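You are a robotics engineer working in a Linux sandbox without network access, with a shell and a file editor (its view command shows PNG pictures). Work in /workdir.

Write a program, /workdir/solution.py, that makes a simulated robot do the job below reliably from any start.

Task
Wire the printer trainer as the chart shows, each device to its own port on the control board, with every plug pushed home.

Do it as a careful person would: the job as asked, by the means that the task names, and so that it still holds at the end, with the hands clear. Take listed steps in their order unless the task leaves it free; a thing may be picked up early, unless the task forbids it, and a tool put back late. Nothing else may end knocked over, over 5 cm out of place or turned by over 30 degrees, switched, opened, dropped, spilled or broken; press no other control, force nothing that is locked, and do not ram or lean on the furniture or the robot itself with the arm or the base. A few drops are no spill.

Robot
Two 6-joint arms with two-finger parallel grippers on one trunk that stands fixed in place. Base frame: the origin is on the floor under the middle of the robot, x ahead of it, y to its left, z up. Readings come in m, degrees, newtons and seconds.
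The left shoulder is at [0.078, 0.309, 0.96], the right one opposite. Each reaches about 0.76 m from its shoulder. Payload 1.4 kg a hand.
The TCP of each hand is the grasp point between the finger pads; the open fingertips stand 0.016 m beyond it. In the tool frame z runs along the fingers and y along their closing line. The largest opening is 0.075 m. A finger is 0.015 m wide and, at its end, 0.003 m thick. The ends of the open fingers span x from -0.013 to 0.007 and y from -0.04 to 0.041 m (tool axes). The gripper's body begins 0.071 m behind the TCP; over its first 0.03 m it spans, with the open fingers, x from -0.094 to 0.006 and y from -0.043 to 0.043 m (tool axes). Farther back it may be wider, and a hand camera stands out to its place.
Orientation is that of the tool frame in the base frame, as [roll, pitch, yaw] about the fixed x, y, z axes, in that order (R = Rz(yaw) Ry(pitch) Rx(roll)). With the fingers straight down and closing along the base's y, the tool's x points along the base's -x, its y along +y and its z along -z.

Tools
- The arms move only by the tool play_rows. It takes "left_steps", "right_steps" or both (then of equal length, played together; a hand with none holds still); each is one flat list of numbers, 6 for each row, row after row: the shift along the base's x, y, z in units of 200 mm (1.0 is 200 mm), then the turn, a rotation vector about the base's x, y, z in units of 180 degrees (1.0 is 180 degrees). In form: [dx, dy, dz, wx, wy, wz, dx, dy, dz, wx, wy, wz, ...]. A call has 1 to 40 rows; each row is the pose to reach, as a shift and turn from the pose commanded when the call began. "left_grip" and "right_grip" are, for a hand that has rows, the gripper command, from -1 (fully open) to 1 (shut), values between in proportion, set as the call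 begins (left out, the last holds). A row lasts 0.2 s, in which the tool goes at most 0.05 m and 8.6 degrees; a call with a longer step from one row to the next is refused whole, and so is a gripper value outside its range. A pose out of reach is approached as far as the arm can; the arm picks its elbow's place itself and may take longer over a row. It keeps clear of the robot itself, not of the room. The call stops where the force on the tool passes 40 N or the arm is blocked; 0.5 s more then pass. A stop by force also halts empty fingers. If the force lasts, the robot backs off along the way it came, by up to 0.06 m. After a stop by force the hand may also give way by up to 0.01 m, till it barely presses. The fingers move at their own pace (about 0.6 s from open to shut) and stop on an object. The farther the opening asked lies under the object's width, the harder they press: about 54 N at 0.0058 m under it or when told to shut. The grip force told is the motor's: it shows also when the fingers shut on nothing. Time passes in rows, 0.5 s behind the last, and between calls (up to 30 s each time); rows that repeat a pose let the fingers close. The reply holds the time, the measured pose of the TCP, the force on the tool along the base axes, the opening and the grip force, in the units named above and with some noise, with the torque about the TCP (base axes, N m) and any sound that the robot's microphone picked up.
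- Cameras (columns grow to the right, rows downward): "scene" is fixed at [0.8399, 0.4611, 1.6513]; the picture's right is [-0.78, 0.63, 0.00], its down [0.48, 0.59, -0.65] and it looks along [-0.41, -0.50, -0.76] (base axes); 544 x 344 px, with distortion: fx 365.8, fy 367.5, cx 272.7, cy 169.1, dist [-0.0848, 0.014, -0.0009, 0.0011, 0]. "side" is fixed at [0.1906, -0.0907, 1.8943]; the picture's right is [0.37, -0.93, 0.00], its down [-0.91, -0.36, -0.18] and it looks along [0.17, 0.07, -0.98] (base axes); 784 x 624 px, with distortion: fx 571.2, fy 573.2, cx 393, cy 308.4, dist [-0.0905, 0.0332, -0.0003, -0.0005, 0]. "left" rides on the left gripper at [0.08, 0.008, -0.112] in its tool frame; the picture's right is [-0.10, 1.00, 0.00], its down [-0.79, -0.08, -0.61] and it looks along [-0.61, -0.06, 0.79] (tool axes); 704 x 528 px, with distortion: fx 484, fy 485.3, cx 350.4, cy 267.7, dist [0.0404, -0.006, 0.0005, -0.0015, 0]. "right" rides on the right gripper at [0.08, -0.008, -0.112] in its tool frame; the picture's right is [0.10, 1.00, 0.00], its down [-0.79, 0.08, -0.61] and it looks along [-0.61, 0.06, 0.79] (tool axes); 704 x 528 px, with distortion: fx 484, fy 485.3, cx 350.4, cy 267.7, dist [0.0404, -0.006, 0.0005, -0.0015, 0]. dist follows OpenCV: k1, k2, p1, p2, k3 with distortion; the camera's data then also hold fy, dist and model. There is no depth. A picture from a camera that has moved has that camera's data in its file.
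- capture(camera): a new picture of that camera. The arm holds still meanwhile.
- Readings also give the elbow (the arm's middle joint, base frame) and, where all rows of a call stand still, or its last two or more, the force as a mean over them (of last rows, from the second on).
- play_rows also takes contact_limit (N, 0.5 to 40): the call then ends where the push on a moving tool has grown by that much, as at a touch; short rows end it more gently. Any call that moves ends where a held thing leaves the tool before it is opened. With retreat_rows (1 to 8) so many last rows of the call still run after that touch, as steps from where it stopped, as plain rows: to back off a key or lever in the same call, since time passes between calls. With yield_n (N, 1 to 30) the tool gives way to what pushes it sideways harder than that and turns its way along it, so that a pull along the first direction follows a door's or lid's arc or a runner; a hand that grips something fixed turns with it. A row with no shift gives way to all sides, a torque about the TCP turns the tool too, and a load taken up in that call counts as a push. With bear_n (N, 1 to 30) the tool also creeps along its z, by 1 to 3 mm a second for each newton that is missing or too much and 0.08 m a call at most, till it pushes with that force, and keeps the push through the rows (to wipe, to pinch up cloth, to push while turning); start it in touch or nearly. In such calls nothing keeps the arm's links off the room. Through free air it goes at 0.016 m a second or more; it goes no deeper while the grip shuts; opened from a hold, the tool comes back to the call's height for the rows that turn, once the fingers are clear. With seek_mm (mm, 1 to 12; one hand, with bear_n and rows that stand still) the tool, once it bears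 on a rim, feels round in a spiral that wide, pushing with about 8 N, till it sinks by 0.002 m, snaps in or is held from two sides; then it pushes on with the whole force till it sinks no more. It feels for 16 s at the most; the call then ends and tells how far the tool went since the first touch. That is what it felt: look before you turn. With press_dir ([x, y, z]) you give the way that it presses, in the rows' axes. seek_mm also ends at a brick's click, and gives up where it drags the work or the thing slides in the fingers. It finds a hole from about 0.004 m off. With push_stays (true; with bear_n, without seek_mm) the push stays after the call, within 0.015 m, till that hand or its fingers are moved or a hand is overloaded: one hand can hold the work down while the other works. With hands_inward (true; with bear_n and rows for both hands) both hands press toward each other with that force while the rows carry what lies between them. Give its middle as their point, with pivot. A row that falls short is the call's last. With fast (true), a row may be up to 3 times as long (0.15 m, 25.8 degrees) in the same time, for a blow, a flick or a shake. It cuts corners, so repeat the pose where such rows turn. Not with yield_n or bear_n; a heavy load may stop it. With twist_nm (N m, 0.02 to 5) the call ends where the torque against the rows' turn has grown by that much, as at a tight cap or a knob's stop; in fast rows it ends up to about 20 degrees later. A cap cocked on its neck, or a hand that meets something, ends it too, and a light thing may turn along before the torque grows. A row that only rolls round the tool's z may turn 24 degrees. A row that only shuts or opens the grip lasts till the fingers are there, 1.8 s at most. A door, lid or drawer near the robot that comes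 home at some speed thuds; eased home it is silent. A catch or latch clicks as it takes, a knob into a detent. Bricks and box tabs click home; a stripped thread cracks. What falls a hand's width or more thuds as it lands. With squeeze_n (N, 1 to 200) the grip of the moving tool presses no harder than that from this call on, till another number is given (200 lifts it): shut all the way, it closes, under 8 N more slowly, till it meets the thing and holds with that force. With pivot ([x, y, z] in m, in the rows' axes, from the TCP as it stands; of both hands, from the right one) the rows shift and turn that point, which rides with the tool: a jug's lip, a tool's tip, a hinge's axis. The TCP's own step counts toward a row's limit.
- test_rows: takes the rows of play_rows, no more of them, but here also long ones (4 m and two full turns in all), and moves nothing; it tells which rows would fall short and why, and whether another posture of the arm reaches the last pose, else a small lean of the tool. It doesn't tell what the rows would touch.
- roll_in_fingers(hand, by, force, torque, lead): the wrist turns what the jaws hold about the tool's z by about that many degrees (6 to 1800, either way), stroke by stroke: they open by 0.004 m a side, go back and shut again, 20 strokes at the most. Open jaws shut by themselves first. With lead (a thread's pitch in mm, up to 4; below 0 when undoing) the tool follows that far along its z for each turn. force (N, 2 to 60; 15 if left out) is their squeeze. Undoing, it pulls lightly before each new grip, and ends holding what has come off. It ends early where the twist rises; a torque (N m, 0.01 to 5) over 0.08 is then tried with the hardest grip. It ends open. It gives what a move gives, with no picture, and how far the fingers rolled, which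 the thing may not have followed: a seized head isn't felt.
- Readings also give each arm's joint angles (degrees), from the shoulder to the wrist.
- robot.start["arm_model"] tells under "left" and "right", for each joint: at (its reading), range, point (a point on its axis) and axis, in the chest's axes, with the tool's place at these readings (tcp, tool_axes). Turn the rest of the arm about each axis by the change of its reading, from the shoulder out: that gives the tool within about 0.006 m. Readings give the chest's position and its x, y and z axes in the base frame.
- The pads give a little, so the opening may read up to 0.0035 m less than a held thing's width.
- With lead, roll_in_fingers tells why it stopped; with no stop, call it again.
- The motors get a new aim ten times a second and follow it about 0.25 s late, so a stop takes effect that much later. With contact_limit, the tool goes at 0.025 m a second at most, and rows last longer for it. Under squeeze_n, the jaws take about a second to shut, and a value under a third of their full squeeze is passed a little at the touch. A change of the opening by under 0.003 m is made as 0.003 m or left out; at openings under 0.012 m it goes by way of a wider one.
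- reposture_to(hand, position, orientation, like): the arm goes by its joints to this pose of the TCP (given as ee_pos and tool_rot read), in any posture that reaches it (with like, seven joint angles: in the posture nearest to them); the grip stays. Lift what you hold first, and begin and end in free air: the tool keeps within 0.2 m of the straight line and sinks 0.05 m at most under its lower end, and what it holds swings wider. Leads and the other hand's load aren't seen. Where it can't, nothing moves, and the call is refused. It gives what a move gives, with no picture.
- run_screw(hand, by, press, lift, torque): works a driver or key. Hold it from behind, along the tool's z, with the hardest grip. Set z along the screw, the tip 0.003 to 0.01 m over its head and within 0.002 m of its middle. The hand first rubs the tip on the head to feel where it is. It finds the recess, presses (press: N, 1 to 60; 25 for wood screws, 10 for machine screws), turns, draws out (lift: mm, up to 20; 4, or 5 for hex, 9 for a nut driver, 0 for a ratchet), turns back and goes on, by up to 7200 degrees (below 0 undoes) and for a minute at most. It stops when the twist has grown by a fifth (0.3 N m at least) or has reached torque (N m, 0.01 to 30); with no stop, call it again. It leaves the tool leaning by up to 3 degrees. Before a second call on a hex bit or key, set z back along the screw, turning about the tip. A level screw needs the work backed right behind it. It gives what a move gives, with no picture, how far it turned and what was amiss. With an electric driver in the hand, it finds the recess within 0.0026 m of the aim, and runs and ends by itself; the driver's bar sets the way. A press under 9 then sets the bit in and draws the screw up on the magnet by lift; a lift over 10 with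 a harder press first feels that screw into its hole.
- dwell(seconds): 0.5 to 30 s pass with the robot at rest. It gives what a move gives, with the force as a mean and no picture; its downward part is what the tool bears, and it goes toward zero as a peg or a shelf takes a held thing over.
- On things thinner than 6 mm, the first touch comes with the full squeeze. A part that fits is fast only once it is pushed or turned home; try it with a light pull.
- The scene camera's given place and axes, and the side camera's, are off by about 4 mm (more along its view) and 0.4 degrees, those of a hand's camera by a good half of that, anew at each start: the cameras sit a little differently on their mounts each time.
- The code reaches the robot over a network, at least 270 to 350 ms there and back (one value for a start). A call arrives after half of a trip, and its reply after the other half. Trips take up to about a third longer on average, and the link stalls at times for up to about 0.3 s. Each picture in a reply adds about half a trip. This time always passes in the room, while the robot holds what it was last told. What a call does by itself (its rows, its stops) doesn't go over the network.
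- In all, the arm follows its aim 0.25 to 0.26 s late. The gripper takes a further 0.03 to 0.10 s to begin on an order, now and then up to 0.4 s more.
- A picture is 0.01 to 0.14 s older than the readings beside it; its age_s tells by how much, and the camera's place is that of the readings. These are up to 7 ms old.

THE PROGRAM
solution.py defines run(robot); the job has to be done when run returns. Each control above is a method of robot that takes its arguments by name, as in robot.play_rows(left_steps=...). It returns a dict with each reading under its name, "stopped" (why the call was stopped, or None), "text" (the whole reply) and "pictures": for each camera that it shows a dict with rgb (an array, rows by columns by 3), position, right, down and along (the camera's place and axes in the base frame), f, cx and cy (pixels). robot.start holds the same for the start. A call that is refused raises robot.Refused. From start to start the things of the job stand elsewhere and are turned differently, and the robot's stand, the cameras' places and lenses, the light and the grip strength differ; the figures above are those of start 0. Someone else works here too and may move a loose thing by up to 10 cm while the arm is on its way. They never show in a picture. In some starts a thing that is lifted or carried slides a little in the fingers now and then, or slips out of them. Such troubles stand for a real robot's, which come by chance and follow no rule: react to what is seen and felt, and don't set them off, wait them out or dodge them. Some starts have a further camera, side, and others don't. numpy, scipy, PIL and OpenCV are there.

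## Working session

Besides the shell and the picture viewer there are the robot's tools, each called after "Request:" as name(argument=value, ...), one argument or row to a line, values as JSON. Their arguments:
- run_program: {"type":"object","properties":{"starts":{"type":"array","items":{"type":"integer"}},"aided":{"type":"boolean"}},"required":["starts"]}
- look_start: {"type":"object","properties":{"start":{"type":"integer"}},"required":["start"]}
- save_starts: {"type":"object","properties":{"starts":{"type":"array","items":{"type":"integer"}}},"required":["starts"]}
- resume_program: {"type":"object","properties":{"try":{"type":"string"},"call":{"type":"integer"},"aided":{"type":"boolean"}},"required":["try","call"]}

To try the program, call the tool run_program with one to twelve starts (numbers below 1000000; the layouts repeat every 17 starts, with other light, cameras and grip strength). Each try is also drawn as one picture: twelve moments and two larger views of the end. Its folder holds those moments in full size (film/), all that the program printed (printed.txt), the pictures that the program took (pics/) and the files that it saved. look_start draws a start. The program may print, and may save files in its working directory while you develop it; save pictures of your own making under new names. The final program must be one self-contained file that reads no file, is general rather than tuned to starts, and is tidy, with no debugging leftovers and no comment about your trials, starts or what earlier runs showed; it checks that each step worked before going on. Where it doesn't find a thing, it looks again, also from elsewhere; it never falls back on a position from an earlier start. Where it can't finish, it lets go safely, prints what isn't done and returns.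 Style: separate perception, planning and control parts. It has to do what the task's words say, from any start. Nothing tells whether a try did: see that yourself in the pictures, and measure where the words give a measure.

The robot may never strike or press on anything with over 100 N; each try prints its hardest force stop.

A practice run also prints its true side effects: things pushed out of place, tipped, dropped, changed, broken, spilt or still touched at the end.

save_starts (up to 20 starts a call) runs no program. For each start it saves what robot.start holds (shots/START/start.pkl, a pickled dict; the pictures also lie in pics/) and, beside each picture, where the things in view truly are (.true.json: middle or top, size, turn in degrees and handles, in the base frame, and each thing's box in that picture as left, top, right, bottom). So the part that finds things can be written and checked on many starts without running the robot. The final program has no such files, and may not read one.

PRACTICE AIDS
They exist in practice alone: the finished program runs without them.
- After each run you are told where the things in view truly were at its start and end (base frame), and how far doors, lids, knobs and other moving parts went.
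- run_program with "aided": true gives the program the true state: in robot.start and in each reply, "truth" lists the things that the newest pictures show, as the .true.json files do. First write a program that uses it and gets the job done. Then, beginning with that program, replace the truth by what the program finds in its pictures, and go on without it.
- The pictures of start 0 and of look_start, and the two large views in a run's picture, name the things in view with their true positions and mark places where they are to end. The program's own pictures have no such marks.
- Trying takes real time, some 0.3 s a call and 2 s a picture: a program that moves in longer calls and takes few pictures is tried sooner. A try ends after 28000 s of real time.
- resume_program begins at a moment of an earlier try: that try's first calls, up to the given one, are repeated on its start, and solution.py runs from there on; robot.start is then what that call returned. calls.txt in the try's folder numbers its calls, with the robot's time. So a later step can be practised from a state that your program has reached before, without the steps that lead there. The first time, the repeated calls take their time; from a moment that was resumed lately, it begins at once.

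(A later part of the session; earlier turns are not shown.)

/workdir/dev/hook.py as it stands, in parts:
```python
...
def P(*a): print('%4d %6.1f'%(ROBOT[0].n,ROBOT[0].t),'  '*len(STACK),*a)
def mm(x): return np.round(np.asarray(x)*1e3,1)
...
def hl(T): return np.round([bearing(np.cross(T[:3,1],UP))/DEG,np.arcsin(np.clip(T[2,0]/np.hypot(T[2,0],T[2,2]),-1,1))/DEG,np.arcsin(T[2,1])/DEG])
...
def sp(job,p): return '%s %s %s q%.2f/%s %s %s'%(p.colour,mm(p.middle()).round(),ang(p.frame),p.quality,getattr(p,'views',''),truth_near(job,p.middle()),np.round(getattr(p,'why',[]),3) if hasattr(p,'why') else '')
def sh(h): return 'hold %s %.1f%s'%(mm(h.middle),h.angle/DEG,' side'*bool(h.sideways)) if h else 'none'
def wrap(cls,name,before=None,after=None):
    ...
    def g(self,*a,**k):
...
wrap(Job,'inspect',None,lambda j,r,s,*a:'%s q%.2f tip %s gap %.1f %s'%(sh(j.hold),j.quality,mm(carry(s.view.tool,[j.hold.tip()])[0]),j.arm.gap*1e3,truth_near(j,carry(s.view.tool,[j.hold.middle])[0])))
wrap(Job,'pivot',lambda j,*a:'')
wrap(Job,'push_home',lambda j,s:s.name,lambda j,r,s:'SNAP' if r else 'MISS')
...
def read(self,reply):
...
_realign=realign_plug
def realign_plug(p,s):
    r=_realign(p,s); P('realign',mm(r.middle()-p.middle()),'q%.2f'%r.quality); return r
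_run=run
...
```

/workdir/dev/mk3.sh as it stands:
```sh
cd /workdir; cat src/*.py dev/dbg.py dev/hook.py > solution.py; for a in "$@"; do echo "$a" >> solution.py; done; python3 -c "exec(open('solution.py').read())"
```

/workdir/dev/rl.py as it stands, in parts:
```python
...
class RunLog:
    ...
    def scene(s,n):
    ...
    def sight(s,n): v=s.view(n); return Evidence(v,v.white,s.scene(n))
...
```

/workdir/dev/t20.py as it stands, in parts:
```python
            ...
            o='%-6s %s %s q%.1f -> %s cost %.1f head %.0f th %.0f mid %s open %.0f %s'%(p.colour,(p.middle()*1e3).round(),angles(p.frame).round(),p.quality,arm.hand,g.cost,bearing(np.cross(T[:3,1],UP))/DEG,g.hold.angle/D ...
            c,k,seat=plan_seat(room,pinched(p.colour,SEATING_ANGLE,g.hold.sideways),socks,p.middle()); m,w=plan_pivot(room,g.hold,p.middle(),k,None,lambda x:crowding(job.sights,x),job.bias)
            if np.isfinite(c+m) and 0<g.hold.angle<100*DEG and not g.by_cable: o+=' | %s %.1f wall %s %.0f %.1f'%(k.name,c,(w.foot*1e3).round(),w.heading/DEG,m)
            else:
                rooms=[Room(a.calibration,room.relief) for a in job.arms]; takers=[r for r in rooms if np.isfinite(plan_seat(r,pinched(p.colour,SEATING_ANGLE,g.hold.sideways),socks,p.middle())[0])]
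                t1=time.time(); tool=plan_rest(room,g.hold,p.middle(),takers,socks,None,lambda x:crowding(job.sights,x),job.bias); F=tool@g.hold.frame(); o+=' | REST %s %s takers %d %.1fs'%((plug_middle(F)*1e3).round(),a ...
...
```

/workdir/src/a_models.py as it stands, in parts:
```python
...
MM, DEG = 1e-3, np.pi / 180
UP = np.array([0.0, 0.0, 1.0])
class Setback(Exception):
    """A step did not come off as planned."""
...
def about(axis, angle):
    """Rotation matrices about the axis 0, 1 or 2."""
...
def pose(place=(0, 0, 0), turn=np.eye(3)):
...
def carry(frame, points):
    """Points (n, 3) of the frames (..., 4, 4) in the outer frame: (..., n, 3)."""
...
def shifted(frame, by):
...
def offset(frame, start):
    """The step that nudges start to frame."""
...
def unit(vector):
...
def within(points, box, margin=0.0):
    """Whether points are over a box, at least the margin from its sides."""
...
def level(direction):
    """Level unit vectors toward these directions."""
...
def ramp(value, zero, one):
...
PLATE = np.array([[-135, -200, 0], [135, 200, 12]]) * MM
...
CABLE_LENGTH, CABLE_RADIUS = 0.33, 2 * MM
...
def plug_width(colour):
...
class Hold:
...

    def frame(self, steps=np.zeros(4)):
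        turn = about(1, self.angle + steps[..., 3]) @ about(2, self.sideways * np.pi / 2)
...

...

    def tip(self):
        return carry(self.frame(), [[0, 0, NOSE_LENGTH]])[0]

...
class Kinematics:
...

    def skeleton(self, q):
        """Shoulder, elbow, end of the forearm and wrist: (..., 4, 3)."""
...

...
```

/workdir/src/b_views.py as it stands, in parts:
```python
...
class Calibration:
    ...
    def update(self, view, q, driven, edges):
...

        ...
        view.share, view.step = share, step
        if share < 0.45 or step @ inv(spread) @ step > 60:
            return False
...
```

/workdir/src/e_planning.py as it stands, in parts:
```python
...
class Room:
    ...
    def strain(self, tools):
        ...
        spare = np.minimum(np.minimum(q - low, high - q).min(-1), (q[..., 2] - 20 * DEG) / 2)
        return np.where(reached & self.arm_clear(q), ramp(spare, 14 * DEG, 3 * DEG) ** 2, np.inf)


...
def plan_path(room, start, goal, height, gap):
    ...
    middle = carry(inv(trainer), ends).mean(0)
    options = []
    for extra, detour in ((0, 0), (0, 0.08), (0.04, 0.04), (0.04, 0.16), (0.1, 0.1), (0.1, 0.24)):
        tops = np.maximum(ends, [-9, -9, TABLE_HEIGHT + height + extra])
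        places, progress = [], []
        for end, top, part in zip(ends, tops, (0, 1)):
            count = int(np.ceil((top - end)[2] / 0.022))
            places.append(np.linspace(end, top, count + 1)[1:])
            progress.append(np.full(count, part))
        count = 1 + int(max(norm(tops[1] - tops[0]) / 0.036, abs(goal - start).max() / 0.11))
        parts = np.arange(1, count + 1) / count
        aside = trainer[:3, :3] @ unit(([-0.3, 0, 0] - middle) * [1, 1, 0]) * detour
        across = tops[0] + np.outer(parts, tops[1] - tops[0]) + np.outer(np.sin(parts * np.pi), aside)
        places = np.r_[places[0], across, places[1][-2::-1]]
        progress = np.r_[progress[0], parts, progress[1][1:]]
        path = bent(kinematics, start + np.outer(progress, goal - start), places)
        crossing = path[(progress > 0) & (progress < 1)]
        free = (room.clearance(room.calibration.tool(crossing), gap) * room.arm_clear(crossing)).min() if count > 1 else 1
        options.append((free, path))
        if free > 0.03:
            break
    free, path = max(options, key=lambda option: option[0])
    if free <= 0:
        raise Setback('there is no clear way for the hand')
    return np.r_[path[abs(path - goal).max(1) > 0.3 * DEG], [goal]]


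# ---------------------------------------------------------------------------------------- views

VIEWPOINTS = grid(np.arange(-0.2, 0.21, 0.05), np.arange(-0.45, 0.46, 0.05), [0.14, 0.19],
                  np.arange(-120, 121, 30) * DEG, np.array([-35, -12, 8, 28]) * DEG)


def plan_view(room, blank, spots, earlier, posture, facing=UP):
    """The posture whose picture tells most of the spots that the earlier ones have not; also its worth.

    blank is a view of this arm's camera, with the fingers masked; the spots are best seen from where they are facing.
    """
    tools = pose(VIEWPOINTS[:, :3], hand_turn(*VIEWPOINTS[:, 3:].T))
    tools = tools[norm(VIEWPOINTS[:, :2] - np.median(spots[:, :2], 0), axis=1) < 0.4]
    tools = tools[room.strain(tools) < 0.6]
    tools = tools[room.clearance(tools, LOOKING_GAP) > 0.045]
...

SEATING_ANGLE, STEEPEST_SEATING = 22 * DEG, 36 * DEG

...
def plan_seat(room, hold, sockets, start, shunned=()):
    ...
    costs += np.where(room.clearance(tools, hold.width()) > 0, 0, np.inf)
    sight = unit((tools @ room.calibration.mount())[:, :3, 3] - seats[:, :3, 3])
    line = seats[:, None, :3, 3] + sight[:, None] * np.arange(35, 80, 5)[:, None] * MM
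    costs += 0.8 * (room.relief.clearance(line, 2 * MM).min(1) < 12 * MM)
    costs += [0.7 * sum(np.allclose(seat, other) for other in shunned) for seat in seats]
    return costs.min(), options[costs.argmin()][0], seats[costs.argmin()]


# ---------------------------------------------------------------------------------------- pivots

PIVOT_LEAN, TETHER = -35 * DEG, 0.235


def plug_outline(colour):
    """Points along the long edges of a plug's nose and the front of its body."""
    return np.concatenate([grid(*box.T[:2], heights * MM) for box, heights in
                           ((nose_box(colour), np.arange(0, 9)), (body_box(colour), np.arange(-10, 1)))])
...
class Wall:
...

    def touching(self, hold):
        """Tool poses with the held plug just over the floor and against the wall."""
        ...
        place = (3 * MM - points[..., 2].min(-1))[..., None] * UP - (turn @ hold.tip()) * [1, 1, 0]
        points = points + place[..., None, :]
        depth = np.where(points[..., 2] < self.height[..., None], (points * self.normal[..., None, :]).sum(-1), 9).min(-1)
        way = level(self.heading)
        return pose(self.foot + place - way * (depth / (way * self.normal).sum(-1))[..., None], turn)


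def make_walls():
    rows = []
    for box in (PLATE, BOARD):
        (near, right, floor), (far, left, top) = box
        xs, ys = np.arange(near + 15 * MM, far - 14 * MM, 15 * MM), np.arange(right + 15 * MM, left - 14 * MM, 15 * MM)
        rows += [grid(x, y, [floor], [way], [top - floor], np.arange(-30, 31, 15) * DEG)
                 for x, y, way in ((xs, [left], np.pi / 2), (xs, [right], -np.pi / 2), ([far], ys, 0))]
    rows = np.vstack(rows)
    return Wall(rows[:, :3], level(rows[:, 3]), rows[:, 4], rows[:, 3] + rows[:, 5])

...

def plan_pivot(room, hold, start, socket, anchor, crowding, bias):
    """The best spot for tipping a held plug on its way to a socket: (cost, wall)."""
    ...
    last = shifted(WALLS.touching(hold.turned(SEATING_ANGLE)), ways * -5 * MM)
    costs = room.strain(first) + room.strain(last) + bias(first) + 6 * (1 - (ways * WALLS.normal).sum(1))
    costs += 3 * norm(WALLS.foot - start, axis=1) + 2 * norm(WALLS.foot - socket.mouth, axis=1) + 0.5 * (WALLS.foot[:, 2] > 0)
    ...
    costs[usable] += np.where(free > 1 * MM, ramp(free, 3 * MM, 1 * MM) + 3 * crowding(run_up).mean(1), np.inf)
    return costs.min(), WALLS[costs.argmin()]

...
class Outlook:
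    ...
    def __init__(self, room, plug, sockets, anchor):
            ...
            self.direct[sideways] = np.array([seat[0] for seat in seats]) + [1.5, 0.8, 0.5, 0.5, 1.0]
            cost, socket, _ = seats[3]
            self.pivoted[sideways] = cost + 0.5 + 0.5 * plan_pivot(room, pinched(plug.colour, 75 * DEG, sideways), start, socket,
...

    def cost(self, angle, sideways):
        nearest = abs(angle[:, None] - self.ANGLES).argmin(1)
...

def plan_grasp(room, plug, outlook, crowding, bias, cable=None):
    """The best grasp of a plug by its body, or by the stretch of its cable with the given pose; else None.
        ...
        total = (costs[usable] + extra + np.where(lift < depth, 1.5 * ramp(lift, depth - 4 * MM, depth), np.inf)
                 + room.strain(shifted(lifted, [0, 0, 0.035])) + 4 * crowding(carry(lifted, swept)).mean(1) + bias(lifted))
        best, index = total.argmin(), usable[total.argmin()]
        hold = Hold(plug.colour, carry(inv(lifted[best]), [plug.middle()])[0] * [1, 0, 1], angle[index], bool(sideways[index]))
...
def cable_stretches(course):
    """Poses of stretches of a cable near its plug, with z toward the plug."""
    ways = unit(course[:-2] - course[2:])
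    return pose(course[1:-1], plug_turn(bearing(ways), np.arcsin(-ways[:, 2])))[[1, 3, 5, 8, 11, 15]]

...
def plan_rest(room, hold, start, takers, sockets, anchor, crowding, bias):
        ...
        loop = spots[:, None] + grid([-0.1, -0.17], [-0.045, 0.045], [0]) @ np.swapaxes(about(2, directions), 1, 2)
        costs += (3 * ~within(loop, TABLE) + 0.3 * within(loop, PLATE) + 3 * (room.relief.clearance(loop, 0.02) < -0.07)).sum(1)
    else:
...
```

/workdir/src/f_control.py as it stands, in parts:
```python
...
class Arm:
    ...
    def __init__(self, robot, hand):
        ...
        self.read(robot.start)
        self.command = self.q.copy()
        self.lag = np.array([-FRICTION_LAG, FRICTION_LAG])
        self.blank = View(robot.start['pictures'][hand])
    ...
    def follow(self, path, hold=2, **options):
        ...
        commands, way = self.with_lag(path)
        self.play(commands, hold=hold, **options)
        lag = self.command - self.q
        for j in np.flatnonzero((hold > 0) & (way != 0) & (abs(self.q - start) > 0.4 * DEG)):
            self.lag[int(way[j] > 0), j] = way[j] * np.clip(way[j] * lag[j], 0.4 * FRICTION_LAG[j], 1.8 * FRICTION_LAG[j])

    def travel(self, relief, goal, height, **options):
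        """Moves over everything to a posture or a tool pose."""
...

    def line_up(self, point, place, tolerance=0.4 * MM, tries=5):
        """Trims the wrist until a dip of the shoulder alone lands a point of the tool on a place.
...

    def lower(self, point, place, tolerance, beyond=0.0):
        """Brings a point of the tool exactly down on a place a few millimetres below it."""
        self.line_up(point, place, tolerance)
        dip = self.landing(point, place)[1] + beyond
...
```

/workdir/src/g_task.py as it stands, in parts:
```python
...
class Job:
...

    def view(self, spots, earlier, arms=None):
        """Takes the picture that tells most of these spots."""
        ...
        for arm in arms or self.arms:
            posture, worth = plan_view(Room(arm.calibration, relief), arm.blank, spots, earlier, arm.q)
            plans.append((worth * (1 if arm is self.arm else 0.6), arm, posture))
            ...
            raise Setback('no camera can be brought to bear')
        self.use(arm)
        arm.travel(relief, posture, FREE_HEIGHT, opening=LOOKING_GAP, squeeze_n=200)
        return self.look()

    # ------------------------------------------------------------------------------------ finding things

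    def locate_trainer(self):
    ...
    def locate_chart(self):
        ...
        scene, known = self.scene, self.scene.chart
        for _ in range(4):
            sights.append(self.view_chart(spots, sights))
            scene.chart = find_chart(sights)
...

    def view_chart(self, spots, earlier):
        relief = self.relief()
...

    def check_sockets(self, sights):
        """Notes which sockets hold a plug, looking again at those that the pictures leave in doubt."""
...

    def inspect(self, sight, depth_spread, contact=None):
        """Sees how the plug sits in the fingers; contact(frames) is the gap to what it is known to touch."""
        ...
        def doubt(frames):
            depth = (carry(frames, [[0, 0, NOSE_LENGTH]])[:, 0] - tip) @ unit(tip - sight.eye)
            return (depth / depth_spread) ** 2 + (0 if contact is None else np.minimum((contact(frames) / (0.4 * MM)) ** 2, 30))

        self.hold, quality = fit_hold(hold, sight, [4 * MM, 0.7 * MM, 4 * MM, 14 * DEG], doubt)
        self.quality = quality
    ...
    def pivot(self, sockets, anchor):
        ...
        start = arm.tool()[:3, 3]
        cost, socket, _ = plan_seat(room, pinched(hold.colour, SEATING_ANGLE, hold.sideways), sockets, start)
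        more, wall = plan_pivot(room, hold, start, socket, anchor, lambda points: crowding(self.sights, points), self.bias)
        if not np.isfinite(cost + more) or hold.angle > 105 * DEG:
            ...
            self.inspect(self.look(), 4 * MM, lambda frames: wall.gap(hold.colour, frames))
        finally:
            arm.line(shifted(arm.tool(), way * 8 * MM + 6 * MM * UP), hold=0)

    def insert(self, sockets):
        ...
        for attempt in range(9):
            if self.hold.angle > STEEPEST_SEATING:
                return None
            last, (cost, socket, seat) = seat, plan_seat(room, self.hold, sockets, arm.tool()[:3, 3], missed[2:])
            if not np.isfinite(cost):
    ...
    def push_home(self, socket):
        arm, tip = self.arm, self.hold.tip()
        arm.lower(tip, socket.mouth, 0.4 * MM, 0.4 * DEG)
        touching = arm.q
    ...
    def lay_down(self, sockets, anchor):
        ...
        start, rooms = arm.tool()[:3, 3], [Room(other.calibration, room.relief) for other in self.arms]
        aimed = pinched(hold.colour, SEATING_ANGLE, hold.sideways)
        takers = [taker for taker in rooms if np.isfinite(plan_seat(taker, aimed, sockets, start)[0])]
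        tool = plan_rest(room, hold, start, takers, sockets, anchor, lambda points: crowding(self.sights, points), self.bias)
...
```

View /workdir/pics/m1.png

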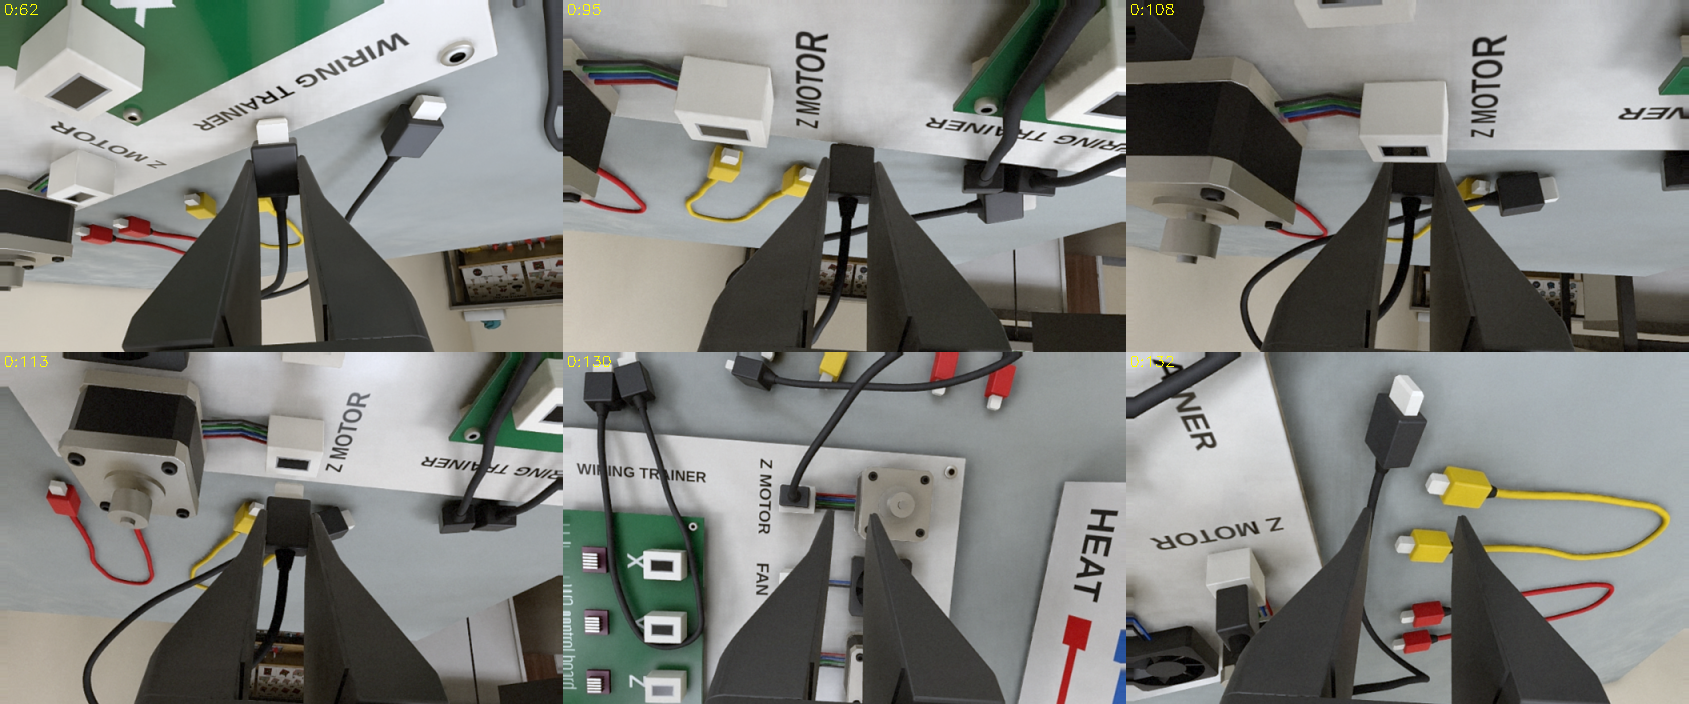

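```bash
cd /workdir && cat > dev/ed.py <<'EOF'
def edit(path,*pairs):
    path='/workdir/'+path; s=open(path).read()
    for a,b in zip(pairs[::2],pairs[1::2]):
        if isinstance(a,tuple):
            i=s.index(a[0]); j=s.index(a[1],i+1) if a[1] else len(s); s=s[:i]+b+s[j:]
        else:
            assert s.count(a)==1,(path,s.count(a),a); s=s.replace(a,b)
    open(path,'w').write(s)
EOF
python3 - <<'EOF'
exec(open('/workdir/dev/ed.py').read())
edit('src/a_models.py',
('    def frame(self, steps=np.zeros(4)):','    def tip(self):'),'''    def middles(self, steps):
        return SWIVEL + about(1, steps[..., 3]) @ (self.middle - SWIVEL) + steps[..., :3]

    def frame(self, steps=np.zeros(4)):
        """The plug's pose in the tool frame, after it has slid by steps[:3] and swivelled by steps[3]."""
        turn = about(1, self.angle + steps[..., 3]) @ about(2, self.sideways * np.pi / 2)
        return pose(self.middles(steps), turn) @ pose([0, 0, BODY_LENGTH / 2])

    def moved(self, step):
        return Hold(self.colour, self.middles(step), self.angle + step[3], self.sideways)

    def turned(self, angle):
        return self.moved(np.array([0, 0, 0, angle - self.angle]))

''',
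'''    def skeleton(self, q):''','''    def readings(self, q):
        middle = np.array([0, 0, 0, 0, np.pi / 2, 0])
        return np.insert(np.degrees(middle + self.signs * (q - middle)), 2, 0)

    def skeleton(self, q):''')
edit('src/b_views.py',"if share < 0.45 or","if share < (0.5 if self.pictures < 4 else 0.35) or")
edit('src/e_planning.py',
"ramp(spare, 14 * DEG, 3 * DEG) ** 2, np.inf)","1.5 * ramp(spare, 16 * DEG, 3 * DEG) ** 2, np.inf)\n\n    def hidden(self, tools, points):\n        \"\"\"Whether something stands between the hand's camera and each point.\"\"\"\n        ways = unit((tools @ self.calibration.mount())[:, :3, 3] - points)\n        line = points[:, None] + ways[:, None] * np.arange(24, 80, 5)[:, None] * MM\n        return self.relief.clearance(line, 4 * MM).min(1) < 0",
"tools = tools[room.strain(tools) < 0.6]","tools = tools[room.strain(tools) < 1]",
"SEATING_ANGLE, STEEPEST_SEATING = 22 * DEG, 36 * DEG","SEATING_ANGLES, STEEPEST_SEATING = np.array([14, 22, 30]) * DEG, 35 * DEG",
("    sight = unit((tools @ room","    costs += [0.7"),"    costs += 0.8 * room.hidden(tools, seats[:, :3, 3] - 6 * MM * UP)\n",
'''options[costs.argmin()][0], seats[costs.argmin()]

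''','''options[costs.argmin()][0], seats[costs.argmin()]


def plan_tipping(room, hold, sockets, start):
    """To which angle a held plug had best be tipped: (cost of seating it then, socket, angle)."""
    plans = [plan_seat(room, hold.turned(angle), sockets, start) for angle in SEATING_ANGLES]
    costs = np.array([plan[0] for plan in plans]) + [0.3, 0, 0.5]
    best = costs.argmin()
    return costs[best] + np.minimum(costs - min(costs[best], 99), 1.5).mean(), plans[best][1], SEATING_ANGLES[best]

''',
"PIVOT_LEAN, TETHER = -35 * DEG, 0.235","TETHER = 0.235  # how far a plug may be taken from the socket that holds its lead's other end",
("    def touching(self, hold):","        points = points + place"),'''    def touching(self, hold, lean, height):
        """Tool poses with the held plug against the wall, the middle of its nose's end at a height over the floor."""
        turn = hand_turn(self.heading, lean)
        points = carry(pose(turn=turn) @ hold.frame(), plug_outline(hold.colour))
        place = height * UP - turn @ hold.tip()
''',
"        depth = np.where(points[..., 2] < self.height[..., None], (points","        depth = np.where(points[..., 2] < self.height[..., None] + 1 * MM, (points",
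'''(way * self.normal).sum(-1))[..., None], turn)
''','''(way * self.normal).sum(-1))[..., None], turn)

    def stroke(self, hold, angle, lean):
        """The tool's poses before and after the push that tips a held plug to an angle."""
        return (shifted(self.touching(hold, lean, 5 * MM), level(self.heading) * 7 * MM),
                self.touching(hold.turned(angle), lean, 5.5 * MM))


def pivot_lean(hold, angle):
    """The hand's lean for tipping a plug: it must meet the wall steeply, and should end about upright."""
    return -np.clip(hold.angle - 42 * DEG, max(angle - 2 * DEG, 18 * DEG), 35 * DEG)
''',
("def plan_pivot(","    costs = room.strain(first)"),'''def plan_pivot(room, hold, angle, start, socket, anchor, crowding, bias):
    """The best spot for tipping a held plug to an angle on its way to a socket: (cost, wall)."""
    ways = level(WALLS.heading)
    first, last = WALLS.stroke(hold, angle, pivot_lean(hold, angle))
    last = shifted(last, ways * -5 * MM)
''',
"    return costs.min(), WALLS[","    costs[usable] += 0.8 * room.hidden(last[usable], walls.foot + 10 * MM * UP)\n    return costs.min(), WALLS[",
("            cost, socket, _ = seats[3]","    def cost(self"),'''            hold = pinched(plug.colour, 75 * DEG, sideways)
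            cost, socket, angle = plan_tipping(room, hold, sockets, start)
            more, _ = plan_pivot(room, hold, angle, start, socket, anchor, lambda points: 0 * points[..., 0], lambda tools: 0)
            self.pivoted[sideways] = cost + 0.3 + 0.7 * more

''',
"def plan_grasp(room, plug, outlook, crowding, bias, cable=None):",'''def brushing(tools, gap, course):
    """How much the hand, coming down to these poses, would push a plug's cable, above all near the plug."""
    points = (course[:, None] - np.arange(0, 0.05, 0.008)[:, None] * UP).reshape(-1, 3)
    x, y, z = np.moveaxis(carry(inv(tools), points), -1, 0)
    thick, back = (np.interp(-z, -FINGER[:, 0], FINGER[:, k]) for k in (1, 2))
    across = abs(y) - gap / 2
    inside = ((z < FINGER[0, 0]) & (x < FINGER_EDGE) & (x > back) & (across < thick + CABLE_RADIUS)
              & ((across > -CABLE_RADIUS) | (z < FINGER[-1, 0])))
    return inside.reshape(len(tools), len(course), -1).mean(2) @ np.exp(-np.arange(len(course)) * Trail.STEP / 0.1)


def plan_grasp(room, plug, course, outlook, crowding, bias, cable=None):''',
"+ 4 * crowding(carry(lifted, swept)).mean(1) + bias(lifted))","+ 4 * crowding(carry(lifted, swept)).mean(1) + bias(lifted)\n                 + 0.4 * brushing(lifted, opening, course))",
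"+ 0.3 * within(loop, PLATE)","+ 0.8 * within(loop, PLATE)")
edit('src/f_control.py',
"        self.command = self.q.copy()\n        self.lag","        self.command, self.adrift = self.q.copy(), True  # adrift: the robot's own command may differ from it\n        self.lag",
"                self.command = self.q.copy()\n                raise","                self.command, self.adrift = self.q.copy(), True\n                raise",
'''        self.play(commands, hold=hold, **options)
        lag =''','''        self.play(commands, hold=hold, **options)
        if self.adrift:
            return self.restate()
        lag =''',
'''    def travel(self''','''    def restate(self):
        """Gives the robot the command as a pose, where rows only ever tell changes."""
        tool = self.kinematics.forward(self.command)
        try:
            self.read(self.robot.reposture_to(
                hand=self.hand, position=tool[:3, 3].tolist(), like=self.kinematics.readings(self.command).tolist(),
                orientation=Rotation.from_matrix(tool[:3, :3]).as_euler('xyz', degrees=True).tolist()))
            self.adrift = False
        except self.robot.Refused:
            pass  # it is tried again after the next move

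    def travel(self''',
"    def lower(self, point, place, tolerance, beyond=0.0):","    def lower(self, point, place, tolerance, tries, beyond=0.0):",
"self.line_up(point, place, tolerance)","self.line_up(point, place, tolerance, tries)",
"def line_up(self, point, place, tolerance=0.4 * MM, tries=5):","def line_up(self, point, place, tolerance, tries):")
edit('src/g_task.py',
"""        for _ in range(4):
            sights.append(self.view_chart(spots, sights))""","""        for _ in range(4):
            sights.append(self.view(spots, sights, facing=-level(0.0)))""",
("    def view_chart(","    def check_sockets"),"",
"def view(self, spots, earlier, arms=None):","def view(self, spots, earlier, arms=None, facing=UP):",
"arm.blank, spots, earlier, arm.q)","arm.blank, spots, earlier, arm.q, facing)",
("        options = []\n        for plug, arm in","    def inspect("),'''        options = []
        for plug, arm in itertools.product(plugs, self.arms):
            course = Trail(plug.frame, plug.colour, self.sights, relief, 0.16).course()
            grasp = self.best_grasp(arm, plug, course, sockets, anchor, self.bias)
            if grasp is not None:
                options.append((grasp.cost + 0.3 * (arm is not self.arm), arm, plug, grasp))
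        if not options:
            raise Setback('no hand can get at the plug')
        return min(options, key=lambda option: option[0])[1:]

    def best_grasp(self, arm, plug, course, sockets, anchor, bias):
        """A grasp by the plug's body or, failing that, by its cable's course."""
        room, rest = Room(arm.calibration, self.relief(plug)), [sight.without([plug]) for sight in self.sights]
        outlook, best = Outlook(room, plug, sockets, anchor), None
        for cable in (None, *cable_stretches(course)):
            grasp = plan_grasp(room, plug, course, outlook, lambda points: crowding(rest, points), bias, cable)
            if grasp is not None and (best is None or grasp.cost < best.cost):
                best = grasp
            if best is not None and best.cost < outlook.relaying + 3:
                break
        return best

    def refind(self, plug, sight):
        """The plug in a picture from close by, where the hand may have pushed it by its cable."""
        seen = realign_plug(plug, sight)
        if seen.quality > 0.5:
            return seen
        relief, others = self.relief(plug), [other for other in self.scene.loose if other is not plug]
        places = resting_places(relief, plug.middle() - 0.05, plug.middle() + 0.05, 30 * MM)
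        found = [other for other in find_plugs(plug.colour, [sight.without(others)], places, relief, 1)
                 if other.quality > seen.quality + 0.2]
        if not found and seen.quality < 0.2:
            self.phantoms.append(plug.middle())
            raise Setback('the plug is not where it was seen')
        return found[0] if found else seen

    def approach(self, plug, grasp, sockets, anchor):
        """Brings the open fingers just over a plug, following it if it shifts; gives the plug and its grasp."""
        arm, height = self.arm, 32 * MM
        arm.travel(self.relief(plug), shifted(grasp.tool, height * UP), FREE_HEIGHT, opening=grasp.opening)
        for _ in range(0 if grasp.by_cable else 6):
            arm.relax()
            seen, now = self.refind(plug, self.look()), arm.tool()
            self.scene.loose[self.scene.loose.index(plug)] = seen
            plug, shift, turned = seen, seen.middle() - plug.middle(), not np.allclose(seen.frame[:3, :3], plug.frame[:3, :3])
            if turned or norm(shift) > 6 * MM:
                grasp = self.best_grasp(arm, plug, plug_tail(plug.frame)[None], sockets, anchor,
                                        lambda tools: 2 * norm(tools[:, :3, :3] - now[:3, :3], axis=(1, 2)))
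                if grasp is None or norm(offset(grasp.tool, now)[3:]) > 50 * DEG:
                    raise Setback('the plug has turned away')
                height = 22 * MM
                arm.line(shifted(now, max(grasp.tool[2, 3] + height - now[2, 3], 0) * UP), hold=0, opening=grasp.opening)
            else:
                grasp.tool = shifted(grasp.tool, shift)
                if height < 10 * MM:
                    return plug, grasp
                height = 6 * MM
            arm.line(shifted(grasp.tool, height * UP), 6 * MM)
        if not grasp.by_cable:
            raise Setback('the plug keeps shifting')
        arm.line(shifted(grasp.tool, 6 * MM * UP), 6 * MM)
        return plug, grasp

    def take(self, plug, grasp):
        """Closes the fingers on a plug or its cable, and lifts it a little."""
        arm, hold = self.arm, grasp.hold
        arm.lower(PINCH, carry(grasp.tool, [PINCH])[0], 1.3 * MM, 3)
        arm.relax()
        arm.jaws(0, 20, 6)
        widths = np.array([2 * CABLE_RADIUS] if grasp.by_cable else [plug_width(plug.colour), PLUG_THICKNESS]) - 0.45 * MM
        if abs(arm.gap - widths).min() > (2 if grasp.by_cable else 1) * MM:
            arm.jaws(grasp.opening)
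            raise Setback('the fingers did not close on the plug')
        self.hold = Hold(plug.colour, hold.middle, hold.angle, abs(arm.gap - widths).argmin() == 1)
        self.scene.loose.remove(plug)
        arm.rise(0.035)
        if not grasp.by_cable:
            self.inspect(self.look(), 4 * MM)

''',
"def inspect(self, sight, depth_spread, contact=None):","def inspect(self, sight, depth_spread, contact=None, angle_spread=14 * DEG):",
"return (depth / depth_spread) ** 2 + (0 if contact is None else np.minimum((contact(frames) / (0.4 * MM)) ** 2, 30))",
"touch = 0 if contact is None else contact(frames) / (0.4 * MM if sight.view.registered else 1.5 * MM)\n            return np.minimum((depth / depth_spread) ** 2, 20) + np.minimum(touch ** 2, 15)",
"[4 * MM, 0.7 * MM, 4 * MM, 14 * DEG]","[3 * MM, 0.7 * MM, 3 * MM, angle_spread]",
("        cost, socket, _ = plan_seat(room, pinched(hold.colour, SEATING_ANGLE, hold.sideways), sockets, start)\n        more","        finally:\n            arm.line(shifted(arm.tool(), way"),
'''        cost, socket, angle = plan_tipping(room, hold, sockets, start)
        more, wall = plan_pivot(room, hold, angle, start, socket, anchor, lambda points: crowding(self.sights, points), self.bias)
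        if not np.isfinite(cost + more) or hold.angle > 105 * DEG:
            raise Setback('this hand cannot get the plug to its socket')
        way, lean = level(wall.heading), pivot_lean(hold, angle)
        arm.travel(room.relief, shifted(wall.stroke(hold, angle, lean)[0], 6 * MM * UP), CARRYING_HEIGHT)
        arm.relax()
        self.inspect(self.look(), 4 * MM, angle_spread=20 * DEG)
        hold = self.hold
        first, last = wall.stroke(hold, angle, lean)
        arm.lower(PINCH, carry(first, [PINCH])[0], 3 * MM, 2)
        arm.jaws(0, 1, 4)
        self.hold = hold.turned(0.7 * angle + 0.3 * hold.angle)
        arm.shove(last, -way)
        arm.jaws(0)
        try:
            self.inspect(self.look(), 20 * MM, lambda frames: wall.gap(hold.colour, frames), 25 * DEG)
            if self.hold.angle > max(hold.angle - 10 * DEG, STEEPEST_SEATING):
                self.spent.append(first)
''',
"""            if self.hold.angle > STEEPEST_SEATING:
                return None
""","""            if self.hold.angle > STEEPEST_SEATING + 4 * DEG * (attempt > 0):
                return None
""",
"arm.lower(tip, socket.mouth, 0.4 * MM, 0.4 * DEG)","arm.lower(tip, socket.mouth, 0.4 * MM, 5, 0.4 * DEG)",
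"        aimed = pinched(hold.colour, SEATING_ANGLE, hold.sideways)\n        takers = [taker for taker in rooms if np.isfinite(plan_seat(taker, aimed, sockets, start)[0])]",
"        aimed = pinched(hold.colour, 75 * DEG, hold.sideways)\n        takers = [taker for taker in rooms if np.isfinite(plan_tipping(taker, aimed, sockets, start)[0])]",
"""        self.use(arm)
        try:
            self.take(plug, grasp)
""","""        self.use(arm)
        self.spent.append(grasp.tool)
        plug, grasp = self.approach(plug, grasp, sockets, anchor)
        try:
            self.take(plug, grasp)
""")
edit('src/e_planning.py',"np.arcsin(-ways[:, 2])))[[1, 3, 5, 8, 11, 15]]","np.arcsin(-ways[:, 2])))[[1, 3, 5, 8, 11, 15]]",
'''    ways = unit(course[:-2] - course[2:])
''','''    if len(course) < 18:
        return []
    ways = unit(course[:-2] - course[2:])
''')
edit('dev/hook.py',"wrap(Job,'pivot'","wrap(Job,'refind',None,lambda j,r,*a:sp(j,r))\nwrap(Job,'approach',None,lambda j,r,*a:'%s %s'%(hl(r[1].tool),sh(r[1].hold)))\nwrap(Arm,'restate',lambda a:(a.command-a.q)/DEG,lambda a,r:((a.command-a.q)/DEG,a.adrift))\nwrap(Job,'pivot'",
"    r=_realign(p,s); P('realign',mm(r.middle()-p.middle()),'q%.2f'%r.quality); return r","    r=_realign(p,s); P('realign',mm(r.middle()-p.middle()),'q%.2f'%r.quality) if r.quality<.5 or norm(r.middle()-p.middle())>.002 else None; return r")
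edit('dev/t20.py',"c,k,seat=plan_seat(room,pinched(p.colour,SEATING_ANGLE,g.hold.sideways),socks,p.middle()); m,w=plan_pivot(room,g.hold,p.middle()","c,k,aim=plan_tipping(room,g.hold,socks,p.middle()); m,w=plan_pivot(room,g.hold,aim,p.middle()","plan_seat(r,pinched(p.colour,SEATING_ANGLE,g.hold.sideways),socks","plan_tipping(r,pinched(p.colour,75*DEG,g.hold.sideways),socks")
EOF
timeout 550 python3 dev/t20.py 10 7 2>&1 | tail -50 | cut -c1-200
```

```text
start 10 (0.51, -0.24)
   black  [ -67. -243.    4.] [86. -2.  1.] q3.2 -> right cost 3.7 head -94 th 77 mid [ 1.  0. 15.] open 32  | Y MOTOR 2.2 wall [ -90. -200.    0.] -90 0.4 t 0.4 path 15 0.01s
   black  [ -29. -249.    6.] [83.  1. -3.] q4.2 -> right cost 2.6 head -97 th 74 mid [ 2.  0. 13.] open 32  | Y MOTOR 2.1 wall [ -90. -200.    0.] -90 0.5 t 0.9 path 15 0.01s
   black  [-180. -205.    7.] [72.  1. -1.] q2.2 -> right cost 4.0 head -108 th 74 mid [ 2.  0. 13.] open 32  | Y MOTOR 3.0 wall [-105. -200.    0.] -90 0.5 t 0.4 path 16 0.01s
   black  [-142. -217.    6.] [73.  1.  2.] q2.1 -> right cost 3.7 head -107 th 74 mid [ 1.  0. 13.] open 32  | Y MOTOR 2.6 wall [-105. -200.    0.] -90 0.4 t 0.4 path 15 0.01s
   blue   [  57. -231.    6.] [92.  0. -5.] q2.5 -> right cost 5.3 head -88 th 85 mid [ 2. -0. 16.] open 28  | port FAN 2.6 wall [ -15. -200.    0.] -90 0.7 t 1.3 path 16 0.01s
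   blue   [  17. -232.    7.] [92.  1. -2.] q2.5 -> right cost 11.4 head 78 th -89 mid [-33.   0.  14.] open 19 CABLE | REST [ -12. -180.   19.] [80.  0.  0.] takers 1 0.2s t 2.5 path 24 0.01s
   black  [-72. 228.   7.] [-81.  -0.   2.] q4.3 -> right cost 2.8 head 111 th 75 mid [ 2.  0. 13.] open 32  | port X 1.6 wall [-105.  200.    0.] 90 0.3 t 0.4 path 19 0.01s
   black  [-34. 235.   7.] [-80.  -1.   1.] q4.5 -> right cost 4.1 head 112 th 96 mid [ 3.  0. 10.] open 32  | Z MOTOR 1.5 wall [-105.  200.    0.] 90 0.5 t 0.7 path 20 0.01s
   black  [-131.  251.    7.] [-102.    1.    4.] q2.8 -> right cost 4.0 head 66 th 84 mid [ 2. -0. 11.] open 32  | port X 2.1 wall [-105.  200.    0.] 90 0.4 t 0.4 path 15 0.01s
   black  [-163.  255.    6.] [-101.    3.    3.] q2.1 -> right cost 4.8 head 79 th 82 mid [ 2.  0. 12.] open 25  | port X 2.4 wall [-105.  200.    0.] 90 0.4 t 0.4 path 14 0.01s
   yellow [  7. 254.   7.] [-99.  -4.   2.] q2.6 -> left cost 12.9 head 84 th 82 mid [30.  0. 14.] open 19 CABLE | REST [-112.  180.   20.] [-120.    0.    0.] takers 1 0.1s t 2.0 path 26 0.01s
   yellow [ 47. 249.   7.] [-100.   -3.    6.] q2.6 -> left cost 11.2 head 80 th 88 mid [ 2.  0. 15.] open 28  | REST [-112.  180.   19.] [-140.    0.    0.] takers 1 0.1s t 0.4 path 26 0.01s
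   red    [131. 223.   7.] [-128.    3.    3.] q2.7 -> left cost 13.9 head -140 th -65 mid [-51.   0.  10.] open 19 CABLESIDE | REST [-112.  180.   30.] [-100.   -0.   90.] takers 1 0.1s t 0.8 path 20
   red    [161. 197.   7.] [-126.    3.    3.] q2.2 -> left cost 16.7 head 31 th 39 mid [89. -0. 45.] open 19 CABLESIDE | REST [-72. 180.  25.] [-100.   26.   90.] takers 1 0.1s t 2.6 path 18 0.01s
[ 8.39 29.95 88.42 49.63 91.74  8.19] 0.7897954443191998 0.14887309074401855
start 7 (0.51, -0.09)
   black  [ -28. -246.    2.] [92.  1. -1.] q4.0 -> right cost 3.9 head -88 th 74 mid [ 0.  0. 17.] open 32  | Y MOTOR 2.0 wall [  -0. -200.    0.] -90 0.4 t 0.4 path 14 0.01s
   black  [  16. -255.    2.] [96.  1. -1.] q3.2 -> right cost 4.1 head -84 th 74 mid [ 0.  0. 17.] open 32  | Y MOTOR 2.0 wall [  -0. -200.    0.] -90 0.4 t 0.4 path 15 0.01s
   black  [-159. -239.    3.] [120.   1.   2.] q2.8 -> right cost 4.9 head -60 th 74 mid [ 1.  0. 17.] open 32  | Y MOTOR 3.0 wall [ -75. -200.    0.] -90 0.6 t 0.4 path 14 0.01s
   black  [-124. -220.    3.] [121.   1.   1.] q2.6 -> right cost 4.6 head -59 th 74 mid [ 1.  0. 17.] open 32  | Y MOTOR 2.5 wall [ -75. -200.    0.] -90 0.5 t 0.4 path 13 0.01s
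   blue   [  78. -282.    2.] [59.  0. -0.] q1.6 -> right cost 7.8 head -121 th 85 mid [ 2.  0. 16.] open 21  | port FAN 3.2 wall [  -0. -200.    0.] -90 0.6 t 0.7 path 19 0.01s
   blue   [ 101. -293.    2.] [68. -1. -0.] q1.6 -> right cost 17.9 head -115 th 89 mid [140.  -0.  30.] open 19 CABLE | REST [ -12. -180.   19.] [100.   0.   0.] takers 2 0.2s t 0.5 path 19 0.01s
   black  [-54. 310.   6.] [-83.   3.  -1.] q2.7 -> left cost 3.4 head 97 th 72 mid [ 1.  0. 13.] open 32  | Z MOTOR 2.4 wall [ -0. 200.   0.] 75 0.9 t 0.8 path 18 0.01s
   black  [-170.  247.    6.] [-82.   1.   3.] q2.3 -> left cost 3.9 head 86 th 74 mid [ 1.  0. 14.] open 32  | port X 2.3 wall [ -0. 200.   0.] 75 1.3 t 0.4 path 18 0.01s
   black  [-130.  253.    6.] [-81.   2.   3.] q2.2 -> left cost 3.6 head 87 th 73 mid [ 1. -0. 13.] open 32  | port X 2.1 wall [ -0. 200.   0.] 75 1.1 t 0.4 path 18 0.01s
   black  [-86. 296.   7.] [-83.  -0.   1.] q2.1 -> left cost 3.4 head 97 th 75 mid [ 2. -0. 13.] open 32  | Z MOTOR 2.4 wall [ -0. 200.   0.] 75 1.1 t 0.4 path 18 0.01s
   yellow [ -1. 284.   6.] [-73.   0.  -0.] q2.6 -> left cost 12.8 head -73 th -89 mid [-34.   0.  14.] open 19 CABLE | REST [-32. 180.  19.] [-120.    0.    0.] takers 2 0.2s t 0.9 path 20 0.01s
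   yellow [ 38. 292.   6.] [-74.  -4.   3.] q1.9 -> left cost 8.5 head 106 th 69 mid [ 0. -0. 15.] open 28  | port STOP 6.2 wall [ -0. 200.   0.] 75 1.1 t 0.4 path 19 0.01s
   red    [152. 203.   6.] [-113.    2.    4.] q2.3 -> left cost 13.7 head 55 th 87 mid [ 3.  0. 16.] open 21  | REST [-172.  140.    7.] [-120.    0.    0.] takers 1 0.1s t 0.4 path 17 0.01s
   red [188. 186.   6.] [-111.    4.    1.] no hand can get at the plug
[27.23 41.18 69.96 57.98 95.48 26.7 ] 0.7888381032066791 0.13959550857543945
```

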